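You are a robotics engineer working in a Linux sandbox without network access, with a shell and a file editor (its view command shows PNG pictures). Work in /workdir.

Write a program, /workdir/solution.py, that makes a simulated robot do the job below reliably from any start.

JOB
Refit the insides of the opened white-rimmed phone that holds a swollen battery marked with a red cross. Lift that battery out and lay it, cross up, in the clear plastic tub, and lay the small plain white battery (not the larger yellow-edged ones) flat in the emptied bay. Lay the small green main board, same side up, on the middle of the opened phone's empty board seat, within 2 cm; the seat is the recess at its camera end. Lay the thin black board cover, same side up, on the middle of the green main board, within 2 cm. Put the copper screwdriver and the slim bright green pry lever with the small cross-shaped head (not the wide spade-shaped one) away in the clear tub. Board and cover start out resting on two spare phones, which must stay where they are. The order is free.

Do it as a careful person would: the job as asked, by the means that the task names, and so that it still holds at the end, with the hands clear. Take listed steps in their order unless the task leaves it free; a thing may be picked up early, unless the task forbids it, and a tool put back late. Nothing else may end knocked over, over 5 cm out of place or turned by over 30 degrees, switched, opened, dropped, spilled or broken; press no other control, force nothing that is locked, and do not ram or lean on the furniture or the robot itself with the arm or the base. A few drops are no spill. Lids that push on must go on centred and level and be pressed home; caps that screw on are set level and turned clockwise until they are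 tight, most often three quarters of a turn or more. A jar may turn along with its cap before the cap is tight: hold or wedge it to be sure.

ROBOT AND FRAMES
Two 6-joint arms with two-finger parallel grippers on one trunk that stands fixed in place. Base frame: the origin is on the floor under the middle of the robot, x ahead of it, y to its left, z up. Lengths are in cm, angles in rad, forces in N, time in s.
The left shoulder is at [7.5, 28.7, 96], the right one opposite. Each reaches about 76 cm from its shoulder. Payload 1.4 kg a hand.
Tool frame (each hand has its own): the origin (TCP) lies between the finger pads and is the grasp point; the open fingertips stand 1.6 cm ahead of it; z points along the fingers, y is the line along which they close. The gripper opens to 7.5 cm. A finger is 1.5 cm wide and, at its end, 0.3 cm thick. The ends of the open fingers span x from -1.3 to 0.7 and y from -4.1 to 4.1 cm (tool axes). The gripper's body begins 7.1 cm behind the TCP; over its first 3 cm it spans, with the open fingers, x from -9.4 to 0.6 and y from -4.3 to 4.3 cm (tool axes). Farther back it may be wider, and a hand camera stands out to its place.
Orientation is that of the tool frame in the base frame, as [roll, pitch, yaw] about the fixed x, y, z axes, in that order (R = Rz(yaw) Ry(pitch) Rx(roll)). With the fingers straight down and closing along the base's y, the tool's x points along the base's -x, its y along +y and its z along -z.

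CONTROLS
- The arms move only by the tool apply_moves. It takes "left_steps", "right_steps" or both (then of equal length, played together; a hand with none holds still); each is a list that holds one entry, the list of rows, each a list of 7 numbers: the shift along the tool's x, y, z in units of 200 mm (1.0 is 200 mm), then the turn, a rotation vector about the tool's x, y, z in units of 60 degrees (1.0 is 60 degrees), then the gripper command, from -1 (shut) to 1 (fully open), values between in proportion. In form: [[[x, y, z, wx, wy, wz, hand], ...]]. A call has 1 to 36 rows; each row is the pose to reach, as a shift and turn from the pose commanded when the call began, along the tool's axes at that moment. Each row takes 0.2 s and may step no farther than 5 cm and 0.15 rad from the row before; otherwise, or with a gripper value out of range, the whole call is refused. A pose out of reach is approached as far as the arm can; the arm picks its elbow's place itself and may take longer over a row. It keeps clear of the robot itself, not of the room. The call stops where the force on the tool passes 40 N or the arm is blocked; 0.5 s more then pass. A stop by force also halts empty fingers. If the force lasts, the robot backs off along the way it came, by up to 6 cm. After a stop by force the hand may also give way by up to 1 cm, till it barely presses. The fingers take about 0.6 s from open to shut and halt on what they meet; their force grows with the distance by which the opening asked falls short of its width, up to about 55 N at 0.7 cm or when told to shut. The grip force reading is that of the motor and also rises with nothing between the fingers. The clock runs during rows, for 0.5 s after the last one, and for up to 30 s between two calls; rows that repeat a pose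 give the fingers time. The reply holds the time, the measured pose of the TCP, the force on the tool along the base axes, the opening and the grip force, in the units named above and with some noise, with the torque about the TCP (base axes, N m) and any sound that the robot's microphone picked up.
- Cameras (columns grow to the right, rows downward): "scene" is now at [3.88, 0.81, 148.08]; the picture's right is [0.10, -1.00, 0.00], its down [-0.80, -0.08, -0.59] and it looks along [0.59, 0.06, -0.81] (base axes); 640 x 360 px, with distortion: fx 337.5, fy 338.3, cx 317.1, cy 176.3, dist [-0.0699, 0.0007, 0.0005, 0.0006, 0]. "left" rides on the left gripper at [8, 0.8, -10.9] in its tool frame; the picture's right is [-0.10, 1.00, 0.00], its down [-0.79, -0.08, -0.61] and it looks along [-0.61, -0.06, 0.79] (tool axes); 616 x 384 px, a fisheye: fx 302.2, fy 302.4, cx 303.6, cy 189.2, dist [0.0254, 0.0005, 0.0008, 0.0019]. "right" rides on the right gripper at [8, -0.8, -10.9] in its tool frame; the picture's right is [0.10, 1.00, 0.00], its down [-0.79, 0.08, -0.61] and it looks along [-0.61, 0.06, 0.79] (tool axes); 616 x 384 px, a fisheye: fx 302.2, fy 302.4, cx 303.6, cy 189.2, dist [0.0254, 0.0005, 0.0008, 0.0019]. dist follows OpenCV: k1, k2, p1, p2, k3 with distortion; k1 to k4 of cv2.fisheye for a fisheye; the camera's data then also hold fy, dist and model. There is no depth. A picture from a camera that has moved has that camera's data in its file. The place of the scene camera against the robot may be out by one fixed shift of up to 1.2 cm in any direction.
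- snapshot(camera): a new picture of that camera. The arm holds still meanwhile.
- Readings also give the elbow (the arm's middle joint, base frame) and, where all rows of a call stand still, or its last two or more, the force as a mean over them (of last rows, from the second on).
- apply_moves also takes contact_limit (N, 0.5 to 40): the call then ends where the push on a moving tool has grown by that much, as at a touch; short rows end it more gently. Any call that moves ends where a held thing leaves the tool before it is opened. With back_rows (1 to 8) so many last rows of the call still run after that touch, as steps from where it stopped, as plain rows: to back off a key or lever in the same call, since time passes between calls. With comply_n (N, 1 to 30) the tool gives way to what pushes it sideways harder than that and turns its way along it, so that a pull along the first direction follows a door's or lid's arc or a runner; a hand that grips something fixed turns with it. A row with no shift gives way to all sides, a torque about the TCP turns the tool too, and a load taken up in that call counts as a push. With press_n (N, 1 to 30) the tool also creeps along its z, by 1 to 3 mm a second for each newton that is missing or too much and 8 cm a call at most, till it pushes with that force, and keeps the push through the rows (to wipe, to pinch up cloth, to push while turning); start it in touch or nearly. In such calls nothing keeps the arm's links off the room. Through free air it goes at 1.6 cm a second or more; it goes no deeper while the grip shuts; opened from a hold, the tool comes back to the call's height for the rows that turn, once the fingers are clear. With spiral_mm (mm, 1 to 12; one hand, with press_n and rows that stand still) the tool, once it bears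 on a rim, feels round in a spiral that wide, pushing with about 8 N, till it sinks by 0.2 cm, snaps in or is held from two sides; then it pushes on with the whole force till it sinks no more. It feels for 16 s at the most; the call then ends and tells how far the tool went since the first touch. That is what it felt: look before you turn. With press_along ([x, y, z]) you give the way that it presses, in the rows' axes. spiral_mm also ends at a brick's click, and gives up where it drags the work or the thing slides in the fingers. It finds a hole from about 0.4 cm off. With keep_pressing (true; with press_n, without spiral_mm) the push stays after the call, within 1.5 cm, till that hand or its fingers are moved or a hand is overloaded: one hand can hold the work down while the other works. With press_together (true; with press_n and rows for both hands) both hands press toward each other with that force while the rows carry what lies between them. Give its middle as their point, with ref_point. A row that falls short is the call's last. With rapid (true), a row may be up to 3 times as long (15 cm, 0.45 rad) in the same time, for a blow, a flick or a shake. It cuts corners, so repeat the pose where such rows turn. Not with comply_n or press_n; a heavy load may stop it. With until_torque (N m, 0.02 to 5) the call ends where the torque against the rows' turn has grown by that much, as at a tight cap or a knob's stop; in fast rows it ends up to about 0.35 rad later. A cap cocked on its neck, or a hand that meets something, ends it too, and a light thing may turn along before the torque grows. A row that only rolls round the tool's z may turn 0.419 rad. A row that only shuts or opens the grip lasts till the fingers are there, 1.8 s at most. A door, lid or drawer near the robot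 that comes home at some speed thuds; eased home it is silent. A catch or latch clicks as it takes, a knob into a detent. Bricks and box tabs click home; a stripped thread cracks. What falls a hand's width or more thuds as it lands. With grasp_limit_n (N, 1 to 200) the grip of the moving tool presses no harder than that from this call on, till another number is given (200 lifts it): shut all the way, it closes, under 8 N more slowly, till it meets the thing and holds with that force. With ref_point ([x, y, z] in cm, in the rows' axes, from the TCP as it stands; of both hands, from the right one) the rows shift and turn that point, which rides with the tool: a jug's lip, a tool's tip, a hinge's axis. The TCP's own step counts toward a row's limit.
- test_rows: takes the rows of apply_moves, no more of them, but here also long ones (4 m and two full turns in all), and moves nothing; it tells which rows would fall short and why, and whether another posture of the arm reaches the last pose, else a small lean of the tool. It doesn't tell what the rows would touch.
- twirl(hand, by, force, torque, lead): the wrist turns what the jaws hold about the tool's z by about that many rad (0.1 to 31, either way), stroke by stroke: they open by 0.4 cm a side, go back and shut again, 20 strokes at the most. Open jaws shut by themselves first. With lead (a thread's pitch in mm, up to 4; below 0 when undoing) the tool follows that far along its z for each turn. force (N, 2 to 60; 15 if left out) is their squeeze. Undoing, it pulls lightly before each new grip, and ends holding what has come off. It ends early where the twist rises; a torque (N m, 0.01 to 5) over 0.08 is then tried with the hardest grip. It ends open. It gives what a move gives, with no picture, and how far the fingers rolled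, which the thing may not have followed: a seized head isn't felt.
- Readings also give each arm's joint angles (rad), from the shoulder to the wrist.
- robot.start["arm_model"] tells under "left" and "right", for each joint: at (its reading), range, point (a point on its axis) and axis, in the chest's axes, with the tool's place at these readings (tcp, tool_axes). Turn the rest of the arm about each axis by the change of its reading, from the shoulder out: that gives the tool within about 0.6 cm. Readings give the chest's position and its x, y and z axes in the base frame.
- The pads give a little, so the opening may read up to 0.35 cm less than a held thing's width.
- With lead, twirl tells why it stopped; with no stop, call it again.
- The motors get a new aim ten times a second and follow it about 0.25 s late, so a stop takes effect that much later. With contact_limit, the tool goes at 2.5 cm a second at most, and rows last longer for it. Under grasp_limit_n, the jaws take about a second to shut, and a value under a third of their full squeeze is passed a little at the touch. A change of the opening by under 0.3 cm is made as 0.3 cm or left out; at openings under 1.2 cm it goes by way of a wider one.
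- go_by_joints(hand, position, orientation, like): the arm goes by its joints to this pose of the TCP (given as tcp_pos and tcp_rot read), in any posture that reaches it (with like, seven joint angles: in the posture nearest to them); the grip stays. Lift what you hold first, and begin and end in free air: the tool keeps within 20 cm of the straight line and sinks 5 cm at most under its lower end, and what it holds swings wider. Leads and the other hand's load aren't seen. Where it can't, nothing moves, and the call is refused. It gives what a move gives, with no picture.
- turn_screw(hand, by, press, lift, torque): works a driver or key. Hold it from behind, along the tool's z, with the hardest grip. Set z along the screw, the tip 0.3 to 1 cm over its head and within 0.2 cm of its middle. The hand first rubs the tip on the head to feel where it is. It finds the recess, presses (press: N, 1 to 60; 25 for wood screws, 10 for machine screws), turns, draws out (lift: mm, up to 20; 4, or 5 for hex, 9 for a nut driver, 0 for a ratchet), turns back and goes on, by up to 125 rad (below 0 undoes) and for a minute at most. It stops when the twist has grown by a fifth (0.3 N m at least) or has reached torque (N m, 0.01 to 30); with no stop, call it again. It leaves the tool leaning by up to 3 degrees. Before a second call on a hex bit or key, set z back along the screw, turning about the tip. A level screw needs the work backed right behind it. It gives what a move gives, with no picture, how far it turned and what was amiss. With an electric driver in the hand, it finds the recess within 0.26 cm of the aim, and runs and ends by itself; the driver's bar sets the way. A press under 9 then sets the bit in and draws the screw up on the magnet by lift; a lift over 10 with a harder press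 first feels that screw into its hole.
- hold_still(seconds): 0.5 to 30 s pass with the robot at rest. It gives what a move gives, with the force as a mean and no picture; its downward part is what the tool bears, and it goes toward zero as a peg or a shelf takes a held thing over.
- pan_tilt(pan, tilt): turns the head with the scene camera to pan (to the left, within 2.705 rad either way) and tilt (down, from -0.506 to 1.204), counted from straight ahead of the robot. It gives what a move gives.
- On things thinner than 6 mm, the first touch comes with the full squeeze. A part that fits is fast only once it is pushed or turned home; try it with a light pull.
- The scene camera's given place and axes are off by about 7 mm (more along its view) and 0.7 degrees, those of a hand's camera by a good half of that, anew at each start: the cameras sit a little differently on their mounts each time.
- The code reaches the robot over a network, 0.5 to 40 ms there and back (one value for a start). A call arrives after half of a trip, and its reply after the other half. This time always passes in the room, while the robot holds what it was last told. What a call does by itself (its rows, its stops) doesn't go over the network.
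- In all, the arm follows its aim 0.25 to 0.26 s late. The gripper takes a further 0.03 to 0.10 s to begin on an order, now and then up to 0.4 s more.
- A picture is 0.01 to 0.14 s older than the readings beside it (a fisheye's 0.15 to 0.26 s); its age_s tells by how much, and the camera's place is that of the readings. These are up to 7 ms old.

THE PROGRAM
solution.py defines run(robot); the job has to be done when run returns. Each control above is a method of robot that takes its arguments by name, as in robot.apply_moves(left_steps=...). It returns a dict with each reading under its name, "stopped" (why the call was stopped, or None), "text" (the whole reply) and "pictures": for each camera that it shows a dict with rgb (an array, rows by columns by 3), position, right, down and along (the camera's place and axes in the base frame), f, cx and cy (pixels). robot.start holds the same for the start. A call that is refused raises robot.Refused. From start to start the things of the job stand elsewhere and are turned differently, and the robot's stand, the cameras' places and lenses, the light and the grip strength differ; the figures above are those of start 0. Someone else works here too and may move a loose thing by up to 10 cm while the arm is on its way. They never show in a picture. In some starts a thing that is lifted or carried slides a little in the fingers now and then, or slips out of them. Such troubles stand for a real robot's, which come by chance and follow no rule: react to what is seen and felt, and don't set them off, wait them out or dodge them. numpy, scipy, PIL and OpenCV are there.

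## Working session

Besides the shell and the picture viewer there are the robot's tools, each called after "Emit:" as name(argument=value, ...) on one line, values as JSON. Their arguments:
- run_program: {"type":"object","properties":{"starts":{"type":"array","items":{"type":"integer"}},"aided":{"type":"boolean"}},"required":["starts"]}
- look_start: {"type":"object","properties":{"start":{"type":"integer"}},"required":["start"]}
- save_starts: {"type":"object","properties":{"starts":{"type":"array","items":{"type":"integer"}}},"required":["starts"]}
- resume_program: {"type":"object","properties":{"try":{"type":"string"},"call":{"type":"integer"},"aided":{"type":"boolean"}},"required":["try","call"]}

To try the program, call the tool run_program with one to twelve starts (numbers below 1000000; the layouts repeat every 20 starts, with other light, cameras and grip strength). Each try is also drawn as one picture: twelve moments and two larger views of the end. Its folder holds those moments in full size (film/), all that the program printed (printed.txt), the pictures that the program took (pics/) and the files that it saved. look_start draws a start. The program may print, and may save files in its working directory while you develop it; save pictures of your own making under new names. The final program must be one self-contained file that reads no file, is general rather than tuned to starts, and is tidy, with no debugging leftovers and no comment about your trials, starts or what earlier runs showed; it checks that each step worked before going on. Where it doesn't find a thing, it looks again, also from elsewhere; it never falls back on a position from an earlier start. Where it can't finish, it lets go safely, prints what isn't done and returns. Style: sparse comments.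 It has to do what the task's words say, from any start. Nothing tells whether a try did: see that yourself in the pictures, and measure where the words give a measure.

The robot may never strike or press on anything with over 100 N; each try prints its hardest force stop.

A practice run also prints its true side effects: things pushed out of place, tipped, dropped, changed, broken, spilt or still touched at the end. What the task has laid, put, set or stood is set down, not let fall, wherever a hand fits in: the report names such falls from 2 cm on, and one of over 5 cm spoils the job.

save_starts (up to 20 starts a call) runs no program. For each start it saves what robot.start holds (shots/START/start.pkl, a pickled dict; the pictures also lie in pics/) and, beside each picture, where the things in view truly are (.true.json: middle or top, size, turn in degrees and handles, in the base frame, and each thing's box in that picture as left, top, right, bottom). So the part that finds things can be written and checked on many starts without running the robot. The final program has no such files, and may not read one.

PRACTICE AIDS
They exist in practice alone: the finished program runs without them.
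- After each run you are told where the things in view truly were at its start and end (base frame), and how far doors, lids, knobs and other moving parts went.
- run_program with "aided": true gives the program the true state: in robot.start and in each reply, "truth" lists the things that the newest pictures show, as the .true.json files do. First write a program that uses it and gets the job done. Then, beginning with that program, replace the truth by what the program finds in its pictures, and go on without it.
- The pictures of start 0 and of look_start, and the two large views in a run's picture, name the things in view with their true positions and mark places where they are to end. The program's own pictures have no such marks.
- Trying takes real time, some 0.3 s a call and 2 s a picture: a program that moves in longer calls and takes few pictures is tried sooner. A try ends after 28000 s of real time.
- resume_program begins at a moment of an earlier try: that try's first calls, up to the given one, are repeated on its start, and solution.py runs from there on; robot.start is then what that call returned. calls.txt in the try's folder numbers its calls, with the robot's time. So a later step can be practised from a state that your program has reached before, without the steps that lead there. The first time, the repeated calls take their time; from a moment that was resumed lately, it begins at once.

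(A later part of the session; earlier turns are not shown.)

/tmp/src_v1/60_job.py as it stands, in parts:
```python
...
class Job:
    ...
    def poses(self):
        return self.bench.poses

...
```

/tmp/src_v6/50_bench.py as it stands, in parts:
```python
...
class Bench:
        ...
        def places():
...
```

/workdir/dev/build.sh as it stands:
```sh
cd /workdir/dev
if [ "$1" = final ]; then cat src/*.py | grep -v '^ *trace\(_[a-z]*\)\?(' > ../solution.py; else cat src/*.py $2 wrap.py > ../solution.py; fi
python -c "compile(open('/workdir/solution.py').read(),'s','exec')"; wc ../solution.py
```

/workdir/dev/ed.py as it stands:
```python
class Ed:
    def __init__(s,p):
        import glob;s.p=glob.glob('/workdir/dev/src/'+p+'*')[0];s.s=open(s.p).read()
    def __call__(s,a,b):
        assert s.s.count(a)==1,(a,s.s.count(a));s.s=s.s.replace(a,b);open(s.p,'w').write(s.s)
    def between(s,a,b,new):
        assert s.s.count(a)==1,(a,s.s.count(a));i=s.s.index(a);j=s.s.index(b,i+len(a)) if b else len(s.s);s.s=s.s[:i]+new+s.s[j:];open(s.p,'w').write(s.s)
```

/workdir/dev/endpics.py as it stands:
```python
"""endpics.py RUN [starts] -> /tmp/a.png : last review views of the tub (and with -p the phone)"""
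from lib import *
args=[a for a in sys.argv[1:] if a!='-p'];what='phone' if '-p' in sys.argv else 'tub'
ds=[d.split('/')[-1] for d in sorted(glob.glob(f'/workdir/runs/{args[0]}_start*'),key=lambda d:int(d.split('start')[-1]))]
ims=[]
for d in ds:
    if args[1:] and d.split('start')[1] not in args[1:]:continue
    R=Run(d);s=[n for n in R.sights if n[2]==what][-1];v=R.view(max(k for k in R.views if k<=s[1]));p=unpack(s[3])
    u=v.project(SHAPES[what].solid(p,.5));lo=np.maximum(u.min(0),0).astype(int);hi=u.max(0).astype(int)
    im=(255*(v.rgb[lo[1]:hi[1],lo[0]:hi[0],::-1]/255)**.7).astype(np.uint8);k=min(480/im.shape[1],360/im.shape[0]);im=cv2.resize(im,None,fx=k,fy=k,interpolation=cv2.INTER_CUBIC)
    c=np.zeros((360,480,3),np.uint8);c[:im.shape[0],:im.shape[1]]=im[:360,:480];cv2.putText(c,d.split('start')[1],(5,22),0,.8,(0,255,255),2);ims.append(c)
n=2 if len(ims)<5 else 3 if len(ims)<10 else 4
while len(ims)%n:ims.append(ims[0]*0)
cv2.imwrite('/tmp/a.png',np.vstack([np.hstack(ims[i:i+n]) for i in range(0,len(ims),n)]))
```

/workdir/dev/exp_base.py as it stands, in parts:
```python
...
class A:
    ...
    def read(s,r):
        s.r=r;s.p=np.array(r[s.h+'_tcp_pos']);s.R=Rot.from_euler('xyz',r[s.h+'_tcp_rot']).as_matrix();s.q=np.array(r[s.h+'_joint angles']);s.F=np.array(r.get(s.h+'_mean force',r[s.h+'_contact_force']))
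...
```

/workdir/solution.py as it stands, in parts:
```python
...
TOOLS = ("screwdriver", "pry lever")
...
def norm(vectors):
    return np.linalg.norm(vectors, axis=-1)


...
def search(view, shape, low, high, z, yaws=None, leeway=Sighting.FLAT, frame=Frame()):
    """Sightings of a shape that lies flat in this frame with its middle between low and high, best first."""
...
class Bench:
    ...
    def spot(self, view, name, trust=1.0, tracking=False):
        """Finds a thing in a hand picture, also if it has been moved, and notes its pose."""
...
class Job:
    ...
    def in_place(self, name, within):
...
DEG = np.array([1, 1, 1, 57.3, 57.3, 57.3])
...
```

View /tmp/a.png

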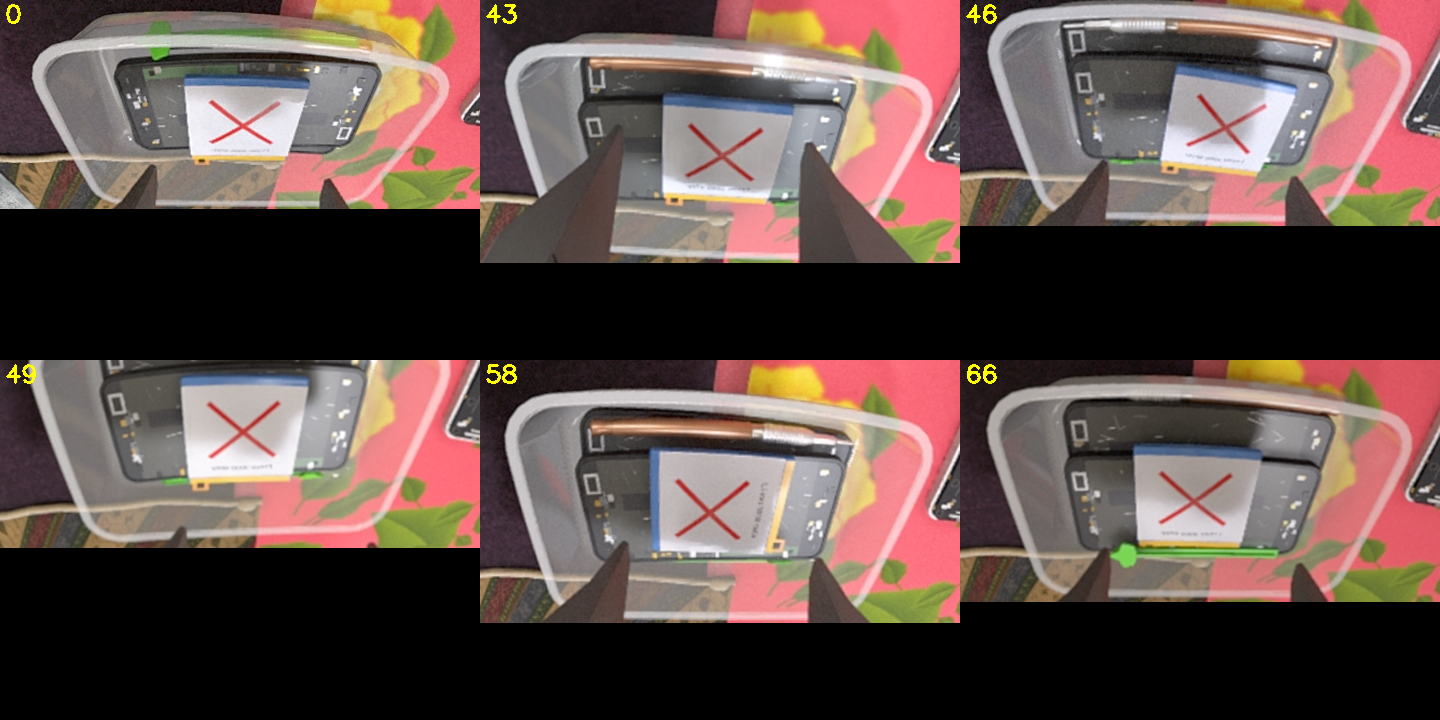

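Emit:
run_program(starts=[70,71,72,73,74,75,76,77,78,79,80,81])

```text
start 70: the program ran to its end; ended at 307 s after 179 calls; force stops 0; side effects: none; picture: runs/024_start70/film.png
truly, at the start (base frame, cm): screwdriver middle [40.6, -10.0, 76.5], turned -92.0 degrees; parts tub middle [51.6, -25.6, 78.0], turned 104.0 degrees; pry lever middle [38.0, -14.0, 76.2], turned 0.0 degrees; swollen battery middle [44.3, -0.1, 76.8], turned -90.0 degrees; parts tub top [51.6, -25.6, 76.4], turned 104.0 degrees; spare battery middle [36.8, -28.7, 76.2], turned 173.0 degrees; battery bay top [44.1, -0.1, 76.4], turned -90.0 degrees; main board middle [55.1, 13.5, 77.1], turned -142.0 degrees; board cover seat top [50.4, 0.0, 76.5], turned -90.0 degrees; board cover middle [41.0, 14.0, 77.1], turned -90.0 degrees; swivel cap middle [34.7, -10.0, 77.0], turned to 0.0 degrees (shut 0.0, open 360.0); speaker module middle [39.7, 0.0, 76.6], turned -90.0 degrees; phone middle [41.0, 14.0, 76.5], turned 0.0 degrees; small phone frame middle [50.9, -25.5, 77.4], turned -163.0 degrees; opened phone middle [46.0, 0.0, 76.4], turned -90.0 degrees; small phone frame middle [52.4, -25.2, 76.7], turned -168.0 degrees
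truly, at the end (base frame, cm): screwdriver middle [55.1, -24.2, 77.4], turned 15.0 degrees; parts tub middle [51.6, -25.6, 78.0], turned 104.0 degrees; pry lever middle [47.2, -26.7, 77.1], turned -178.0 degrees; swollen battery middle [51.8, -25.4, 78.1], turned 14.0 degrees; parts tub top [51.6, -25.6, 76.4], turned 104.0 degrees; spare battery middle [44.3, 0.0, 76.6], turned -90.0 degrees; battery bay top [44.1, 0.1, 76.4], turned -90.0 degrees; board cover seat top [50.4, 0.2, 76.5], turned -90.0 degrees; board cover middle [50.4, 0.1, 76.7], turned -90.0 degrees; small phone frame middle [51.0, -25.5, 77.4], turned -163.0 degrees; phone middle [41.0, 14.0, 76.5], turned 0.0 degrees; small phone frame middle [52.4, -25.2, 76.7], turned -168.0 degrees; swivel cap middle [56.6, -29.9, 77.4], turned to 0.0 degrees (shut 0.0, open 360.0)
truly, parts that move: swivel cap turns from 0 (shut) to 360 (open) degrees: 0 at the start, 0 to 0 on the way, 0 at the end; power key slides from 0 (shut) to 1 (open) mm: -0 at the start, -0 to -0 on the way, -0 at the end; tweezer leg turns from 0 (shut) to 3 (open) degrees: -0 at the start, -0 to -0 on the way, -0 at the end
All six things were seen in their places.

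start 71: the program ran to its end; ended at 310 s after 192 calls; force stops 0; side effects: none; picture: runs/024_start71/film.png
truly, at the start (base frame, cm): screwdriver middle [40.6, -10.0, 76.5], turned -92.0 degrees; parts tub middle [53.0, -16.0, 78.0], turned -90.0 degrees; pry lever middle [38.0, -14.0, 76.2], turned 0.0 degrees; swollen battery middle [44.3, -0.1, 76.8], turned -90.0 degrees; parts tub top [53.0, -16.0, 76.4], turned -90.0 degrees; spare battery middle [41.4, -31.3, 76.2], turned 5.0 degrees; battery bay top [44.1, -0.1, 76.4], turned -90.0 degrees; main board middle [55.7, 9.7, 77.1], turned 158.0 degrees; board cover seat top [50.4, 0.0, 76.5], turned -90.0 degrees; board cover middle [41.0, 14.0, 77.1], turned -90.0 degrees; phone middle [41.0, 14.0, 76.5], turned 0.0 degrees; speaker module middle [39.7, 0.0, 76.6], turned -90.0 degrees; swivel cap middle [34.7, -10.0, 77.0], turned to 0.0 degrees (shut 0.0, open 360.0); opened phone middle [46.0, 0.0, 76.4], turned -90.0 degrees; small phone frame middle [52.1, -16.2, 76.7], turned -2.0 degrees; small phone frame middle [53.6, -16.3, 77.4], turned 3.0 degrees
truly, at the end (base frame, cm): parts tub middle [53.0, -16.0, 78.0], turned -90.0 degrees; pry lever middle [48.7, -16.0, 77.4], turned 4.0 degrees; swollen battery middle [53.4, -15.5, 78.1], turned 0.0 degrees; parts tub top [53.0, -16.0, 76.4], turned -90.0 degrees; spare battery middle [44.3, 0.2, 76.6], turned -90.0 degrees; battery bay top [44.1, 0.1, 76.4], turned -90.0 degrees; board cover seat top [50.4, 0.2, 76.5], turned -90.0 degrees; board cover middle [50.4, 0.2, 76.7], turned -90.0 degrees; phone middle [41.0, 14.0, 76.5], turned 0.0 degrees
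truly, parts that move: swivel cap turns from 0 (shut) to 360 (open) degrees: 0 at the start, -8.5 to 0 on the way, -8.5 at the end; wallet flap turns from 178 (shut) to 0 (open) degrees: 0 at the start, 0 to 0 on the way, 0 at the end; power key slides from 0 (shut) to 1 (open) mm: -0 at the start, -0 to -0 on the way, -0 at the end
All six things were seen in their places.

start 72: the program ran to its end; ended at 532 s after 267 calls; force stops 0; side effects: none; picture: runs/024_start72/film.png
truly, at the start (base frame, cm): screwdriver middle [30.6, -5.0, 76.5], turned -92.0 degrees; parts tub middle [43.0, -11.0, 78.0], turned -90.0 degrees; pry lever middle [28.0, -9.0, 76.2], turned 0.0 degrees; swollen battery middle [34.4, 4.9, 76.8], turned -90.0 degrees; parts tub top [43.0, -11.0, 76.4], turned -90.0 degrees; spare battery middle [38.8, -25.7, 76.2], turned 84.0 degrees; battery bay top [34.1, 4.9, 76.4], turned -90.0 degrees; main board middle [45.9, 15.6, 77.1], turned 165.0 degrees; board cover seat top [40.4, 5.0, 76.5], turned -90.0 degrees; board cover middle [31.0, 19.0, 77.1], turned -90.0 degrees; speaker module middle [29.7, 5.0, 76.6], turned -90.0 degrees; opened phone middle [36.0, 5.0, 76.4], turned -90.0 degrees; phone middle [31.0, 19.0, 76.5], turned 0.0 degrees; swivel cap middle [24.7, -5.0, 77.0], turned to 0.0 degrees (shut 0.0, open 360.0); small phone frame middle [42.1, -11.2, 76.7], turned -2.0 degrees; small phone frame middle [43.6, -11.3, 77.4], turned 3.0 degrees
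truly, at the end (base frame, cm): screwdriver middle [48.0, -11.6, 78.1], turned -1.0 degrees; parts tub middle [44.2, -12.0, 78.0], turned -91.0 degrees; pry lever middle [40.3, -12.0, 77.3], turned 179.0 degrees; swollen battery middle [44.7, -11.7, 78.1], turned -2.0 degrees; parts tub top [44.2, -12.0, 76.4], turned -91.0 degrees; spare battery middle [34.3, 4.9, 76.6], turned -89.0 degrees; battery bay top [34.1, 5.0, 76.4], turned -89.0 degrees; board cover seat top [40.4, 5.2, 76.5], turned -89.0 degrees; board cover middle [40.3, 5.2, 76.7], turned -92.0 degrees; phone middle [31.0, 19.0, 76.5], turned 0.0 degrees; screw dish middle [51.5, -37.5, 76.7], turned -90.0 degrees; small phone middle [45.3, 17.9, 76.5], turned 1.0 degrees; swivel cap middle [47.9, -17.5, 78.1], turned to 0.1 degrees (shut 0.0, open 360.0); temperature dial middle [61.3, -47.8, 79.0], turned to 0.0 degrees (shut 0.0, open 120.0)
truly, parts that move: swivel cap turns from 0 (shut) to 360 (open) degrees: 0 at the start, 0 to 0.1 on the way, 0.1 at the end; temperature dial turns from 0 (shut) to 120 (open) degrees: 0 at the start, 0 to 0 on the way, 0 at the end; warming plate switch turns from -12 (shut) to 12 (open) degrees: -12 at the start, -12 to -12 on the way, -12 at the end; tweezer leg turns from 0 (shut) to 3 (open) degrees: -0 at the start, -0 to -0 on the way, -0 at the end; power key slides from 0 (shut) to 1 (open) mm: -0 at the start, -0 to -0 on the way, -0 at the end
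swollen battery: the right arm stopped short: stopped in row 15 (right hand): the held thing left the tool; the commanded pose is now the measured one
swollen battery: something holds up the right hand
board cover: the left arm stopped short: stopped in row 11 (left hand): the held thing left the tool; the commanded pose is now the measured one
All six things were seen in their places.

start 73: the program ran to its end; ended at 367 s after 226 calls; force stops 0; side effects: none; picture: runs/024_start73/film.png
truly, at the start (base frame, cm): screwdriver middle [35.6, -20.0, 76.5], turned -92.0 degrees; parts tub middle [48.0, -26.0, 78.0], turned -90.0 degrees; pry lever middle [33.0, -24.0, 76.2], turned 0.0 degrees; swollen battery middle [39.3, -10.1, 76.8], turned -90.0 degrees; parts tub top [48.0, -26.0, 76.4], turned -90.0 degrees; spare battery middle [33.6, -36.9, 76.2], turned -160.0 degrees; battery bay top [39.1, -10.1, 76.4], turned -90.0 degrees; main board middle [50.7, -0.1, 77.1], turned -155.0 degrees; board cover seat top [45.4, -10.0, 76.5], turned -90.0 degrees; board cover middle [36.0, 4.0, 77.1], turned -90.0 degrees; phone middle [36.0, 4.0, 76.5], turned 0.0 degrees; speaker module middle [34.7, -10.0, 76.6], turned -90.0 degrees; swivel cap middle [29.7, -20.0, 77.0], turned to 0.0 degrees (shut 0.0, open 360.0); opened phone middle [41.0, -10.0, 76.4], turned -90.0 degrees; small phone middle [50.0, 3.0, 76.5], turned 0.0 degrees; small phone frame middle [47.1, -26.2, 76.7], turned -2.0 degrees
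truly, at the end (base frame, cm): screwdriver middle [51.8, -25.4, 78.1], turned 1.0 degrees; parts tub middle [48.0, -26.0, 78.0], turned -90.0 degrees; pry lever middle [44.1, -26.1, 77.3], turned -179.0 degrees; swollen battery middle [48.3, -25.5, 78.1], turned 0.0 degrees; parts tub top [48.0, -26.0, 76.4], turned -90.0 degrees; spare battery middle [39.4, -10.1, 76.6], turned -90.0 degrees; battery bay top [39.1, -10.0, 76.4], turned -90.0 degrees; main board middle [45.7, -9.8, 76.4], turned -90.0 degrees; board cover seat top [45.4, -9.9, 76.5], turned -90.0 degrees; board cover middle [45.8, -9.8, 76.7], turned -89.0 degrees; small phone frame middle [47.2, -26.2, 76.7], turned -2.0 degrees; swivel cap middle [51.9, -31.4, 78.1], turned to 0.0 degrees (shut 0.0, open 360.0); small phone frame middle [48.6, -26.3, 77.4], turned 3.0 degrees; screw dish middle [56.5, -52.5, 76.7], turned -90.0 degrees; speaker module middle [34.7, -9.9, 76.6], turned -90.0 degrees
truly, parts that move: swivel cap turns from 0 (shut) to 360 (open) degrees: 0 at the start, 0 to 0 on the way, 0 at the end; wallet flap turns from 178 (shut) to 0 (open) degrees: 0 at the start, 0 to 0 on the way, 0 at the end; tweezer leg turns from 0 (shut) to 3 (open) degrees: -0 at the start, -0 to -0 on the way, -0 at the end; power key slides from 0 (shut) to 1 (open) mm: -0 at the start, -0 to -0 on the way, -0 at the end
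main board: the right arm stopped short: stopped in row 1 (right hand): the held thing left the tool; the commanded pose is now the measured one
board cover: the right arm stopped short: stopped in row 4 (right hand): the held thing left the tool; the commanded pose is now the measured one
All six things were seen in their places.

start 74: the program ran to its end; ended at 446 s after 268 calls; force stops 0; side effects: none; picture: runs/024_start74/film.png
truly, at the start (base frame, cm): screwdriver middle [45.6, -20.0, 76.5], turned -92.0 degrees; parts tub middle [58.0, -26.0, 78.0], turned -90.0 degrees; pry lever middle [43.0, -24.0, 76.2], turned 0.0 degrees; swollen battery middle [49.3, -10.1, 76.8], turned -90.0 degrees; parts tub top [58.0, -26.0, 76.4], turned -90.0 degrees; spare battery middle [49.8, -41.6, 76.2], turned -168.0 degrees; battery bay top [49.1, -10.1, 76.4], turned -90.0 degrees; main board middle [60.0, -0.4, 77.1], turned 63.0 degrees; board cover seat top [55.4, -10.0, 76.5], turned -90.0 degrees; board cover middle [46.0, 4.0, 77.1], turned -90.0 degrees; phone middle [46.0, 4.0, 76.5], turned 0.0 degrees; speaker module middle [44.7, -10.0, 76.6], turned -90.0 degrees; opened phone middle [51.0, -10.0, 76.4], turned -90.0 degrees; small phone frame middle [57.1, -26.2, 76.7], turned -2.0 degrees; small phone frame middle [58.6, -26.3, 77.4], turned 3.0 degrees; small phone middle [60.0, 3.0, 76.5], turned 0.0 degrees
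truly, at the end (base frame, cm): screwdriver middle [53.9, -25.6, 77.4], turned 2.0 degrees; parts tub middle [58.1, -26.0, 78.0], turned -90.0 degrees; pry lever middle [62.3, -26.0, 76.9], turned -175.0 degrees; swollen battery middle [58.6, -26.2, 78.1], turned -90.0 degrees; parts tub top [58.1, -26.0, 76.4], turned -90.0 degrees; spare battery middle [49.5, -10.0, 76.6], turned -90.0 degrees; battery bay top [49.2, -10.0, 76.4], turned -90.0 degrees; main board middle [55.5, -9.8, 76.7], turned 90.0 degrees; board cover seat top [55.5, -9.8, 76.5], turned -90.0 degrees; board cover middle [55.7, -9.9, 76.9], turned -90.0 degrees; swivel cap middle [54.1, -31.6, 77.4], turned to 0.0 degrees (shut 0.0, open 360.0)
truly, parts that move: swivel cap turns from 0 (shut) to 360 (open) degrees: 0 at the start, 0 to 0 on the way, 0 at the end; power key slides from 0 (shut) to 1 (open) mm: -0 at the start, -0 to -0 on the way, -0 at the end
main board: the right arm stopped short: stopped in row 8 (right hand): the held thing left the tool; the commanded pose is now the measured one
main board: the right arm stopped short: stopped in row 1 (right hand): the held thing left the tool; the commanded pose is now the measured one
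All six things were seen in their places.

start 75: the program ran to its end; ended at 409 s after 253 calls; force stops 0; side effects: none; picture: runs/024_start75/film.png
truly, at the start (base frame, cm): screwdriver middle [45.6, -5.0, 76.5], turned -92.0 degrees; parts tub middle [58.0, -11.0, 78.0], turned -90.0 degrees; pry lever middle [43.0, -9.0, 76.2], turned 0.0 degrees; swollen battery middle [49.4, 4.9, 76.8], turned -90.0 degrees; parts tub top [58.0, -11.0, 76.4], turned -90.0 degrees; spare battery middle [41.7, -28.6, 76.2], turned 24.0 degrees; battery bay top [49.1, 4.9, 76.4], turned -90.0 degrees; board cover seat top [55.4, 5.0, 76.5], turned -90.0 degrees; board cover middle [46.0, 19.0, 77.1], turned -90.0 degrees; speaker module middle [44.7, 5.0, 76.6], turned -90.0 degrees; phone middle [46.0, 19.0, 76.5], turned 0.0 degrees; opened phone middle [51.0, 5.0, 76.4], turned -90.0 degrees; small phone frame middle [57.1, -11.2, 76.7], turned -2.0 degrees; small phone middle [60.0, 18.0, 76.5], turned 0.0 degrees; small phone frame middle [58.6, -11.3, 77.4], turned 3.0 degrees
truly, at the end (base frame, cm): screwdriver middle [53.6, -11.6, 77.4], turned -179.0 degrees; parts tub middle [58.1, -11.0, 78.0], turned -90.0 degrees; swollen battery middle [58.7, -10.8, 78.1], turned -90.0 degrees; parts tub top [58.1, -11.0, 76.4], turned -90.0 degrees; spare battery middle [49.5, 5.1, 76.6], turned -90.0 degrees; battery bay top [49.2, 5.0, 76.4], turned -90.0 degrees; main board middle [55.5, 5.2, 76.4], turned -90.0 degrees; board cover seat top [55.5, 5.1, 76.5], turned -90.0 degrees; board cover middle [55.6, 5.2, 76.7], turned -90.0 degrees; phone middle [46.2, 19.0, 76.5], turned 0.0 degrees
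truly, parts that move: swivel cap turns from 0 (shut) to 360 (open) degrees: 0 at the start, -0.1 to 0 on the way, -0.1 at the end; tweezer leg turns from 0 (shut) to 3 (open) degrees: -0 at the start, -0 to -0 on the way, -0 at the end; power key slides from 0 (shut) to 1 (open) mm: -0 at the start, -0 to -0 on the way, -0 at the end
white battery: the right arm stopped short: stopped in row 21 (right hand): the held thing left the tool; the commanded pose is now the measured one
All six things were seen in their places.

start 76: the program ran to its end; ended at 447 s after 279 calls; force stops 0; side effects: none; picture: runs/024_start76/film.png
truly, at the start (base frame, cm): screwdriver middle [40.6, -10.0, 76.5], turned -92.0 degrees; parts tub middle [51.0, -19.1, 78.0], turned 1.0 degrees; pry lever middle [38.0, -14.0, 76.2], turned 0.0 degrees; swollen battery middle [44.3, -0.1, 76.8], turned -90.0 degrees; parts tub top [51.0, -19.1, 76.4], turned 1.0 degrees; spare battery middle [47.1, -34.8, 76.2], turned 32.0 degrees; battery bay top [44.1, -0.1, 76.4], turned -90.0 degrees; main board middle [54.5, 12.1, 77.1], turned 110.0 degrees; board cover seat top [50.4, 0.0, 76.5], turned -90.0 degrees; board cover middle [41.0, 14.0, 77.1], turned -90.0 degrees; speaker module middle [39.7, 0.0, 76.6], turned -90.0 degrees; swivel cap middle [34.7, -10.0, 77.0], turned to 0.0 degrees (shut 0.0, open 360.0); phone middle [41.0, 14.0, 76.5], turned 0.0 degrees; opened phone middle [46.0, 0.0, 76.4], turned -90.0 degrees; small phone frame middle [51.3, -18.5, 77.4], turned 94.0 degrees; small phone frame middle [51.2, -20.0, 76.7], turned 89.0 degrees
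truly, at the end (base frame, cm): screwdriver middle [51.0, -23.0, 77.4], turned -88.0 degrees; parts tub middle [51.0, -19.1, 78.0], turned 1.0 degrees; pry lever middle [50.8, -14.6, 77.1], turned 69.0 degrees; swollen battery middle [51.5, -19.3, 78.1], turned -89.0 degrees; parts tub top [51.0, -19.1, 76.4], turned 1.0 degrees; spare battery middle [44.3, -0.2, 76.6], turned -89.0 degrees; battery bay top [44.1, -0.4, 76.4], turned -89.0 degrees; board cover seat top [50.4, -0.2, 76.5], turned -89.0 degrees; board cover middle [50.5, -0.2, 76.7], turned -89.0 degrees; swivel cap middle [45.1, -23.2, 77.4], turned to 0.0 degrees (shut 0.0, open 360.0); phone middle [41.0, 14.0, 76.5], turned 0.0 degrees; small phone frame middle [51.2, -20.0, 76.7], turned 89.0 degrees; small phone frame middle [51.3, -18.4, 77.4], turned 94.0 degrees
truly, parts that move: swivel cap turns from 0 (shut) to 360 (open) degrees: 0 at the start, 0 to 0 on the way, 0 at the end; temperature dial turns from 0 (shut) to 120 (open) degrees: 0 at the start, 0 to 0 on the way, 0 at the end; warming plate switch turns from -12 (shut) to 12 (open) degrees: -12 at the start, -12 to -12 on the way, -12 at the end; tweezer leg turns from 0 (shut) to 3 (open) degrees: -0 at the start, -0 to -0 on the way, -0 at the end; power key slides from 0 (shut) to 1 (open) mm: -0 at the start, -0 to -0 on the way, -0 at the end
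white battery: the right arm stopped short: stopped in row 36 (right hand): the held thing left the tool; the commanded pose is now the measured one
board cover: the left arm stopped short: stopped in row 16 (left hand): the held thing left the tool; the commanded pose is now the measured one
All six things were seen in their places.

start 77: the program ran to its end; ended at 395 s after 258 calls; force stops 0; side effects: none; picture: runs/024_start77/film.png
truly, at the start (base frame, cm): screwdriver middle [45.6, -10.0, 76.5], turned -92.0 degrees; parts tub middle [58.0, -16.0, 78.0], turned -90.0 degrees; pry lever middle [43.0, -14.0, 76.2], turned 0.0 degrees; swollen battery middle [49.3, -0.1, 76.8], turned -90.0 degrees; parts tub top [58.0, -16.0, 76.4], turned -90.0 degrees; spare battery middle [49.2, -33.7, 76.2], turned 57.0 degrees; battery bay top [49.1, -0.1, 76.4], turned -90.0 degrees; main board middle [60.0, 16.0, 77.1], turned -137.0 degrees; board cover seat top [55.4, 0.0, 76.5], turned -90.0 degrees; board cover middle [46.0, 14.0, 77.1], turned -90.0 degrees; speaker module middle [44.7, 0.0, 76.6], turned -90.0 degrees; phone middle [46.0, 14.0, 76.5], turned 0.0 degrees; opened phone middle [51.0, 0.0, 76.4], turned -90.0 degrees; small phone frame middle [57.1, -16.2, 76.7], turned -2.0 degrees; small phone frame middle [58.6, -16.3, 77.4], turned 3.0 degrees; small phone middle [60.0, 13.0, 76.5], turned 0.0 degrees
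truly, at the end (base frame, cm): screwdriver middle [53.7, -15.5, 77.4], turned 1.0 degrees; parts tub middle [58.0, -16.0, 78.0], turned -90.0 degrees; pry lever middle [62.5, -16.1, 77.0], turned -7.0 degrees; swollen battery middle [58.7, -16.0, 78.1], turned -91.0 degrees; parts tub top [58.0, -16.0, 76.4], turned -90.0 degrees; spare battery middle [49.5, 0.4, 76.6], turned -88.0 degrees; battery bay top [49.2, 0.3, 76.4], turned -88.0 degrees; board cover seat top [55.5, 0.7, 76.5], turned -88.0 degrees; board cover middle [55.7, 0.5, 76.8], turned -88.0 degrees; phone middle [46.0, 14.0, 76.5], turned 0.0 degrees
truly, parts that move: swivel cap turns from 0 (shut) to 360 (open) degrees: 0 at the start, 0 to 0 on the way, 0 at the end; temperature dial turns from 0 (shut) to 120 (open) degrees: 0 at the start, 0 to 0 on the way, 0 at the end; tweezer leg turns from 0 (shut) to 3 (open) degrees: -0 at the start, -0 to -0 on the way, -0 at the end; power key slides from 0 (shut) to 1 (open) mm: -0 at the start, -0 to -0 on the way, -0 at the end
All six things were seen in their places.

start 78: the program ran to its end; ended at 324 s after 201 calls; force stops 0; side effects: none; picture: runs/024_start78/film.png
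truly, at the start (base frame, cm): screwdriver middle [40.6, 0.0, 76.5], turned -92.0 degrees; parts tub middle [53.0, -6.0, 78.0], turned -90.0 degrees; pry lever middle [38.0, -4.0, 76.2], turned 0.0 degrees; swollen battery middle [44.4, 9.9, 76.8], turned -90.0 degrees; parts tub top [53.0, -6.0, 76.4], turned -90.0 degrees; spare battery middle [34.9, -17.1, 76.2], turned 98.0 degrees; battery bay top [44.1, 9.9, 76.4], turned -90.0 degrees; main board middle [56.1, 26.3, 77.1], turned 5.0 degrees; board cover seat top [50.4, 10.0, 76.5], turned -90.0 degrees; board cover middle [41.0, 24.0, 77.1], turned -90.0 degrees; speaker module middle [39.7, 10.0, 76.6], turned -90.0 degrees; swivel cap middle [34.7, 0.0, 77.0], turned to 0.0 degrees (shut 0.0, open 360.0); phone middle [41.0, 24.0, 76.5], turned 0.0 degrees; opened phone middle [46.0, 10.0, 76.4], turned -90.0 degrees; small phone frame middle [52.1, -6.2, 76.7], turned -2.0 degrees; small phone frame middle [53.6, -6.3, 77.4], turned 3.0 degrees
truly, at the end (base frame, cm): screwdriver middle [49.2, -5.2, 77.4], turned 0.0 degrees; parts tub middle [53.1, -6.0, 78.0], turned -90.0 degrees; swollen battery middle [53.1, -5.8, 78.1], turned -2.0 degrees; parts tub top [53.1, -6.0, 76.4], turned -90.0 degrees; spare battery middle [44.5, 10.1, 76.6], turned -90.0 degrees; battery bay top [44.2, 10.1, 76.4], turned -90.0 degrees; board cover seat top [50.5, 10.3, 76.5], turned -90.0 degrees; board cover middle [50.8, 10.3, 76.7], turned -89.0 degrees; phone middle [41.0, 24.0, 76.5], turned 0.0 degrees
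truly, parts that move: swivel cap turns from 0 (shut) to 360 (open) degrees: 0 at the start, 0 to 0 on the way, 0 at the end; wallet flap turns from 178 (shut) to 0 (open) degrees: 0 at the start, 0 to 0 on the way, 0 at the end; power key slides from 0 (shut) to 1 (open) mm: -0 at the start, -0 to -0 on the way, -0 at the end; tweezer leg turns from 0 (shut) to 3 (open) degrees: -0 at the start, -0 to -0 on the way, -0 at the end
All six things were seen in their places.

start 79: the program ran to its end; ended at 396 s after 255 calls; force stops 0; side effects: none; picture: runs/024_start79/film.png
truly, at the start (base frame, cm): screwdriver middle [30.6, -15.0, 76.5], turned -92.0 degrees; parts tub middle [43.0, -21.0, 78.0], turned -90.0 degrees; pry lever middle [28.0, -19.0, 76.2], turned 0.0 degrees; swollen battery middle [34.3, -5.1, 76.8], turned -90.0 degrees; parts tub top [43.0, -21.0, 76.4], turned -90.0 degrees; spare battery middle [26.3, -32.9, 76.2], turned -55.0 degrees; battery bay top [34.1, -5.1, 76.4], turned -90.0 degrees; main board middle [45.6, 4.5, 77.1], turned -35.0 degrees; board cover seat top [40.4, -5.0, 76.5], turned -90.0 degrees; board cover middle [31.0, 9.0, 77.1], turned -90.0 degrees; speaker module middle [29.7, -5.0, 76.6], turned -90.0 degrees; phone middle [31.0, 9.0, 76.5], turned 0.0 degrees; swivel cap middle [24.7, -15.0, 77.0], turned to 0.0 degrees (shut 0.0, open 360.0); opened phone middle [36.0, -5.0, 76.4], turned -90.0 degrees; small phone frame middle [42.1, -21.2, 76.7], turned -2.0 degrees; small phone frame middle [43.6, -21.3, 77.4], turned 3.0 degrees
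truly, at the end (base frame, cm): screwdriver middle [47.6, -20.5, 76.8], turned 180.0 degrees; parts tub middle [43.0, -21.0, 78.0], turned -90.0 degrees; pry lever middle [39.0, -21.0, 77.3], turned -179.0 degrees; swollen battery middle [43.7, -20.8, 78.1], turned -1.0 degrees; parts tub top [43.0, -21.0, 76.4], turned -90.0 degrees; spare battery middle [34.3, -5.0, 76.6], turned -90.0 degrees; battery bay top [34.1, -5.0, 76.4], turned -90.0 degrees; main board middle [40.5, -4.9, 76.4], turned -90.0 degrees; board cover seat top [40.4, -4.8, 76.5], turned -90.0 degrees; board cover middle [40.6, -4.7, 76.8], turned -90.0 degrees; screw dish middle [51.5, -47.5, 76.7], turned -90.0 degrees; small phone frame middle [42.1, -21.3, 76.7], turned -2.0 degrees; small phone frame middle [43.8, -21.4, 77.4], turned 2.0 degrees; phone middle [31.0, 9.0, 76.5], turned 0.0 degrees
truly, parts that move: swivel cap turns from 0 (shut) to 360 (open) degrees: 0 at the start, -15.8 to 2.8 on the way, -15.7 at the end; wallet flap turns from 178 (shut) to 0 (open) degrees: 0 at the start, 0 to 0 on the way, 0 at the end; tweezer leg turns from 0 (shut) to 3 (open) degrees: -0 at the start, -0 to -0 on the way, -0 at the end; power key slides from 0 (shut) to 1 (open) mm: -0 at the start, -0 to -0 on the way, -0 at the end
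swollen battery: the swollen battery has slipped out
All six things were seen in their places.

start 80: the program ran to its end; ended at 497 s after 296 calls; force stops 0; side effects: none; picture: runs/024_start80/film.png
truly, at the start (base frame, cm): screwdriver middle [50.6, -10.0, 76.5], turned -92.0 degrees; parts tub middle [63.7, -17.9, 78.0], turned 90.0 degrees; pry lever middle [48.0, -14.0, 76.2], turned 0.0 degrees; swollen battery middle [54.3, -0.1, 76.8], turned -90.0 degrees; parts tub top [63.7, -17.9, 76.4], turned 90.0 degrees; spare battery middle [52.4, -31.5, 76.2], turned 4.0 degrees; battery bay top [54.1, -0.1, 76.4], turned -90.0 degrees; main board middle [65.7, 10.5, 77.1], turned -153.0 degrees; board cover seat top [60.4, 0.0, 76.5], turned -90.0 degrees; board cover middle [51.0, 14.0, 77.1], turned -90.0 degrees; speaker module middle [49.7, 0.0, 76.6], turned -90.0 degrees; phone middle [51.0, 14.0, 76.5], turned 0.0 degrees; opened phone middle [56.0, 0.0, 76.4], turned -90.0 degrees; small phone frame middle [63.1, -17.6, 77.4], turned -177.0 degrees; small phone frame middle [64.6, -17.7, 76.7], turned 178.0 degrees
truly, at the end (base frame, cm): screwdriver middle [59.1, -18.7, 76.7], turned -17.0 degrees; parts tub middle [63.5, -18.0, 78.0], turned 89.0 degrees; pry lever middle [59.1, -17.9, 77.4], turned 3.0 degrees; swollen battery middle [64.0, -17.9, 78.1], turned -91.0 degrees; parts tub top [63.5, -18.0, 76.4], turned 89.0 degrees; spare battery middle [55.3, -0.2, 76.6], turned -89.0 degrees; battery bay top [55.0, -0.2, 76.4], turned -89.0 degrees; main board middle [61.6, 0.0, 76.4], turned -89.0 degrees; board cover seat top [61.3, 0.0, 76.5], turned -89.0 degrees; board cover middle [61.8, 0.1,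 76.7], turned -88.0 degrees
truly, parts that move: swivel cap turns from 0 (shut) to 360 (open) degrees: 0 at the start, 0 to 8.6 on the way, 2.4 at the end; power key slides from 0 (shut) to 1 (open) mm: -0 at the start, -0 to -0 on the way, -0 at the end; tweezer leg turns from 0 (shut) to 3 (open) degrees: -0 at the start, -0 to -0 on the way, -0 at the end; temperature dial turns from 0 (shut) to 120 (open) degrees: 0 at the start, 0 to 0 on the way, 0 at the end; warming plate switch turns from -12 (shut) to 12 (open) degrees: -12 at the start, -12 to -12 on the way, -12 at the end
screwdriver: the screwdriver is nowhere to be seen
Not done: screwdriver

start 81: the program ran to its end; ended at 342 s after 206 calls; force stops 0; side effects: none; picture: runs/024_start81/film.png
truly, at the start (base frame, cm): screwdriver middle [35.6, -5.0, 76.5], turned -92.0 degrees; parts tub middle [47.3, -19.1, 78.0], turned -77.0 degrees; pry lever middle [33.0, -9.0, 76.2], turned 0.0 degrees; swollen battery middle [39.4, 4.9, 76.8], turned -90.0 degrees; parts tub top [47.3, -19.1, 76.4], turned -77.0 degrees; spare battery middle [32.3, -28.6, 76.2], turned 13.0 degrees; battery bay top [39.1, 4.9, 76.4], turned -90.0 degrees; main board middle [49.4, 15.1, 77.1], turned 63.0 degrees; board cover seat top [45.4, 5.0, 76.5], turned -90.0 degrees; board cover middle [36.0, 19.0, 77.1], turned -90.0 degrees; phone middle [36.0, 19.0, 76.5], turned 0.0 degrees; speaker module middle [34.7, 5.0, 76.6], turned -90.0 degrees; opened phone middle [41.0, 5.0, 76.4], turned -90.0 degrees; swivel cap middle [29.7, -5.0, 77.0], turned to 0.0 degrees (shut 0.0, open 360.0); small phone middle [50.0, 18.0, 76.5], turned 0.0 degrees; small phone frame middle [46.5,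 -19.5, 76.7], turned 11.0 degrees
truly, at the end (base frame, cm): screwdriver middle [51.1, -17.7, 78.1], turned 13.0 degrees; parts tub middle [47.3, -19.1, 78.0], turned -77.0 degrees; pry lever middle [43.7, -20.0, 77.3], turned -168.0 degrees; swollen battery middle [47.8, -18.9, 78.1], turned 12.0 degrees; parts tub top [47.3, -19.1, 76.4], turned -77.0 degrees; spare battery middle [39.3, 5.0, 76.6], turned -89.0 degrees; battery bay top [39.1, 5.0, 76.4], turned -90.0 degrees; board cover seat top [45.4, 5.2, 76.5], turned -90.0 degrees; board cover middle [45.6, 5.2, 76.7], turned -90.0 degrees; phone middle [36.0, 19.0, 76.5], turned 0.0 degrees; small phone frame middle [46.5, -19.5, 76.7], turned 11.0 degrees; screw dish middle [56.5, -37.5, 76.7], turned -90.0 degrees; small phone frame middle [48.4, -19.3, 77.4], turned 18.0 degrees; swivel cap middle [52.4, -23.5, 78.1], turned to 0.1 degrees (shut 0.0, open 360.0); small phone middle [50.0, 18.0, 76.5], turned 0.0 degrees
truly, parts that move: swivel cap turns from 0 (shut) to 360 (open) degrees: 0 at the start, 0 to 0.3 on the way, 0.1 at the end; wallet flap turns from 178 (shut) to 0 (open) degrees: 0 at the start, 0 to 0 on the way, 0 at the end; tweezer leg turns from 0 (shut) to 3 (open) degrees: -0 at the start, -0 to -0 on the way, -0 at the end; power key slides from 0 (shut) to 1 (open) mm: -0 at the start, -0 to -0 on the way, -0 at the end
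white battery: the right arm stopped short: stopped in row 13 (right hand): the held thing left the tool; the commanded pose is now the measured one
All six things were seen in their places.
```

```bash
cd /workdir/dev; grep -n '=====\|TROUBLE\|review' /workdir/runs/024_start80/out.txt | cut -c1-120; grep 'screwdriver' /workdir/runs/024_start80/out.txt | sed 's/  */ /g;s/screwdriver/scr/' | cut -c1-120 | head -30
```

```text
14:[18] ===== swollen battery
66:[51] ===== screwdriver
101:[75] ===== pry lever
136:[103] ===== white battery
186:[146] ===== main board
255:[209] ===== board cover
318:[248] review ['screwdriver']
319:[248] ===== screwdriver
365:[287] TROUBLE screwdriver the screwdriver is nowhere to be seen
374:[294] review []
[51] ===== scr
[51] plan scr right 0.72 lean 6.0 width 0.75 tub [0. 3.9 1.85] 3.14
[53] see scr near score 0.64 seen 1.0 [ 49.41 -10.66 76.1 ] yaw -0.35 tilt 0.0
[56] see scr near score 0.6 seen 1.0 [ 49.51 -10.69 76.1 ] yaw -0.47 tilt 0.0
[59] see scr near score 0.42 seen 1.0 [ 49.73 -10.75 76.1 ] yaw -1.17 tilt 0.0
[64] see scr held score 0.35 seen 0.56 [ 48.58 -10.67 76.93] yaw 0.03 tilt 1.0
[66] see scr held score 0.34 seen 0.56 [ 58.28 -18.3 80.62] yaw -90.26 tilt 7.9
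[68] see scr held score 0.28 seen 0.56 [ 58.77 -18.61 79.42] yaw -89.7 tilt 8.51
[70] see scr held score 0.32 seen 0.56 [ 58.55 -18.52 77.77] yaw -91.43 tilt 8.32
[75] see scr near score 0.68 seen 0.89 [ 57.83 -18.26 77.4 ] yaw -89.33 tilt 0.0
[248] see scr near score 0.31 seen 1.0 [ 56.9 -19.1 77.4] yaw -85.21 tilt 0.0
[248] review ['scr']
[248] ===== scr
[250] see scr near score 0.33 seen 1.0 [ 57.37 -17.55 76.1 ] yaw -92.47 tilt 0.0
[250] see scr wide score 0.31 seen 1.0 [ 57.38 -17.4 76.1 ] yaw -92.55 tilt 0.0
[255] see scr near score 0.03 seen 0.9 [ 65.16 -11.4 77.4 ] yaw -153.58 tilt 0.0
[255] see scr wide score 0.18 seen 1.0 [ 72.2 -19.78 77.4 ] yaw -98.53 tilt 0.0
[257] see scr near score 0.26 seen 1.0 [ 56.83 -19.27 77.4 ] yaw -85.95 tilt 0.0
[257] see scr wide score 0.32 seen 1.0 [ 56.64 -18.24 77.4 ] yaw -92.57 tilt 0.0
[259] see scr near score 0.3 seen 1.0 [ 68.04 -31.99 76.1 ] yaw 85.58 tilt 0.0
[259] see scr wide score 0.3 seen 1.0 [ 68.04 -31.98 76.1 ] yaw 85.59 tilt 0.0
[261] see scr near score 0.15 seen 1.0 [ 57.25 -20.84 76.1 ] yaw -89.21 tilt 0.0
[261] see scr wide score 0.15 seen 1.0 [ 57.25 -20.84 76.1 ] yaw -89.21 tilt 0.0
[263] see scr near score 0.0 seen 1.0 [ 49.13 -38.26 76.1 ] yaw 4.4 tilt 0.0
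[263] see scr wide score 0.0 seen 1.0 [ 49.13 -38.26 76.1 ] yaw 4.4 tilt 0.0
[265] see scr near score 0.0 seen 1.0 [ 48.7 -23.8 76.1] yaw -9.75 tilt 0.0
[265] see scr wide score 0.0 seen 1.0 [ 48.7 -23.8 76.1] yaw -9.75 tilt 0.0
[267] see scr near score 0.0 seen 0.85 [46.28 -7.9 76.1 ] yaw -7.59 tilt 0.0
[267] see scr wide score 0.0 seen 0.85 [46.28 -7.9 76.1 ] yaw -7.59 tilt 0.0
[271] see scr near score 0.04 seen 1.0 [47.5 8.09 77. ] yaw -3.32 tilt 0.0
```

```bash
cd /workdir/dev; for s in 72 73 74 75 76 79 81; do echo == $s; grep -v ' view \|flat/slid\|lower\|!!\| see \|hover' /workdir/runs/024_start$s/out.txt | grep -B2 TROUBLE | sed 's/  */ /g;s/the right arm stopped short: //;s/the left arm stopped short: //' | cut -c1-70 | grep -v '^--' | tr '\n' ';'; echo; done; python endpics.py 024 71 75 78 80
```

```text
== 72
[28] gripped 5.72;[30] lifted 5.72;[32] TROUBLE swollen battery stopped in row 15 (right hand): the held ;[38] plan swollen battery right 2.06 lean -0.0 width 5.8 tub [0. 0. 1.;[52] TROUBLE swollen battery something holds up the right hand;[223] gripped 6.89;[225] lifted 6.89;[227] TROUBLE board cover stopped in row 11 (left hand): the held thin;
== 73
[131] gripped 4.91;[133] lifted 4.99;[135] TROUBLE main board stopped in row 1 (right hand): the held thing;[182] gripped 6.9;[184] lifted 6.9;[186] TROUBLE board cover stopped in row 4 (right hand): the held thin;
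== 74
[156] gripped 4.94;[158] lifted 4.94;[160] TROUBLE main board stopped in row 8 (right hand): the held thing;[189] gripped 5.35;[191] lifted 5.4;[193] TROUBLE main board stopped in row 1 (right hand): the held thing;
== 75
[136] gripped 5.77;[138] lifted 5.74;[140] TROUBLE white battery stopped in row 21 (right hand): the held t;
== 76
[129] gripped 5.74;[131] lifted 5.74;[133] TROUBLE white battery stopped in row 36 (right hand): the held t;[235] gripped 6.89;[237] lifted 6.89;[239] TROUBLE board cover stopped in row 16 (left hand): the held thin;
== 79
[28] gripped 5.82;[30] lifted 5.73;[37] TROUBLE swollen battery the swollen battery has slipped out;
== 81
[101] gripped 5.78;[103] lifted 5.78;[105] TROUBLE white battery stopped in row 13 (right hand): the held t;
```

View /tmp/a.png

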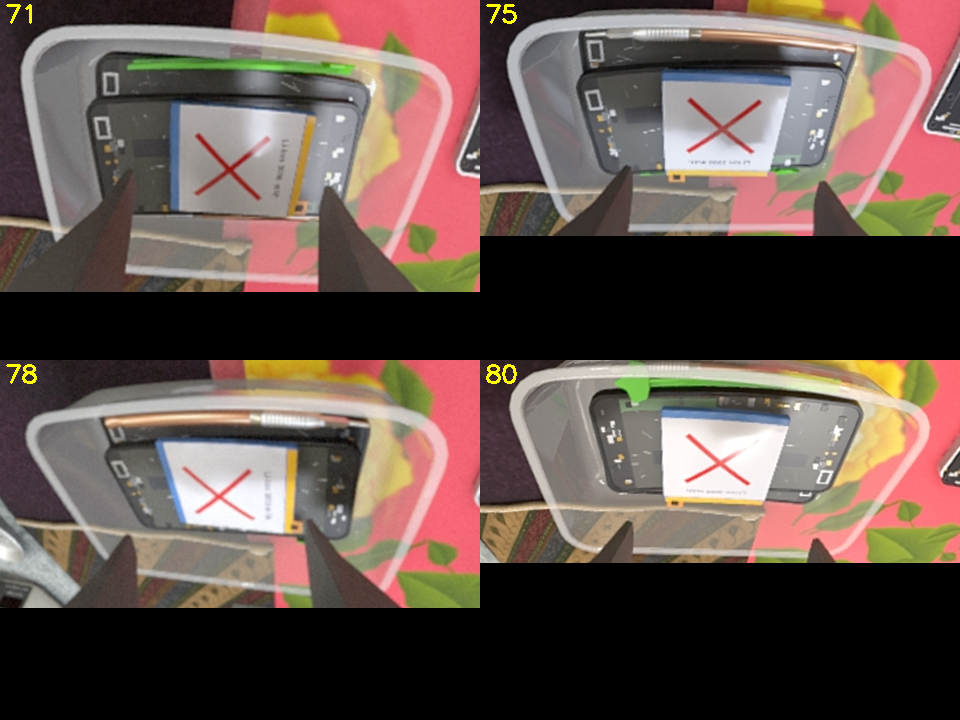

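```bash
cd /workdir/dev; python - <<'E'
from ed import Ed
e=Ed('60')
e.between('''                    before = self.poses[name]
''','''                    except Lost:
                        gone''','''                    # A tool may settle lower in the tub, where the wall blurs it.
                    before, leeway = self.poses[name], 2.5 if name in TOOLS else 1
                    try:
                        shift = self.bench.spot(self.bench.seen_in[anchor], name, 0.5, tracking=True).p - before.p
                        gone += [name] * bool(norm(shift[:2]) > leeway and not self.in_place(name, 1.5))
''')
e('"All six things were seen in their places."','"All six things have been laid in their places."')
E
sh build.sh final; cat > lint.py <<'E'
import ast,re,collections
s=open('/workdir/solution.py').read();t=ast.parse(s)
for i,l in enumerate(s.split('\n'),1):
    if len(l)>120 or l!=l.rstrip() or re.search(r'trace|DEG|open\(|pickle|truth',l):print(i,len(l),l[:100])
w=collections.Counter(re.findall(r'[A-Za-z_]\w*',s))
for n in ast.walk(t):
    names=[]
    if isinstance(n,(ast.FunctionDef,ast.ClassDef)):names=[n.name]
    if isinstance(n,ast.Name):names=[n.id] if isinstance(n.ctx,ast.Store) else []
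    if isinstance(n,ast.Attribute) and isinstance(n.ctx,ast.Store):names=[n.attr]
    if isinstance(n,ast.alias):names=[n.asname or n.name]
    for x in names:
        if w[x]<2 and not x.startswith('__'):print('unused',x)
    if isinstance(n,ast.FunctionDef):
        loads={m.id for m in ast.walk(n) if isinstance(m,ast.Name) and isinstance(m.ctx,ast.Load)}
        for x in [a.arg for a in n.args.args]+[m.id for m in ast.walk(n) if isinstance(m,ast.Name) and isinstance(m.ctx,ast.Store)]:
            if x not in loads and x not in('_','self'):print('unused local',n.name,x)
E
python lint.py; grep -n '#' ../solution.py | cut -c1-150
```

```text
 1701 10262 82934 ../solution.py
22:# Midway between the two fingertip corners that face the hand camera (tool frame).
24:# Tolerances of a hand's pose, in the order of miss().
46:# ---------------------------------------------------------------- geometry
130:# ---------------------------------------------------------------- pictures
210:    # Doubt that is added where a picture does not fit near the expected pose.
319:# ---------------------------------------------------------------- recognising things
437:# How far the tub's rim stands out over its foot.
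622:        # The edges and each of the colours have to fit; what is hidden counts as doubtful.
702:# ---------------------------------------------------------------- the arms
748:        # The straighter the elbow, the sooner the wrist stops bending.
793:    # How far friction lets each joint trail its command.
795:    # The outermost points of camera and gripper, and the edge (x, z) of the room that the robot's base takes.
806:        # After a stop the commanded pose is unknown (adrift) until the arm is parked.
953:            # Fingers that spread against the walls of a recess would lift it along.
974:# ---------------------------------------------------------------- what lies where
980:    # The score from which a sighting in a hand picture is believed.
1070:        # The screwdriver is too slim for the head's camera.
1088:        # The phone's known size tells the true height of the cameras.
1164:        # Close to the hand, reflections and shade may spoil the colours.
1195:            # A weak pull toward lying flat settles what the pictures leave open.
1225:# ---------------------------------------------------------------- the job
1228:# turns: of the hand against the thing; along: where it is pinched; spare: extra opening; force: of the grip.
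1240:# A pose at which a thing may end, in the frame of another thing or of the table (None).
1325:    # ---- planning
1435:    # ---- handling
1484:        # Little of a battery stands out of the bay, so the fingertips have to bear firmly on the ledges.
1493:                # The soft arm has to aim beyond the thing to edge the tub aside.
1507:            # Too wide a gap means that a finger has met a rim.
1516:        # What the fingertips stand on tells the thing's height better than a picture does.
1581:            # The fingers have no room in the phone's recesses, so they stop at its rim.
1586:            # Bearing down beside the middle would tip what lies in the tub.
1599:        # A tool may roll out of sight inside the tub.
1667:                    # A tool may settle lower in the tub, where the wall blurs it.
```

```bash
cd /workdir/dev; sh build.sh; cp -r src /tmp/src_v8
```

```text
 1758 10672 86726 ../solution.py
```

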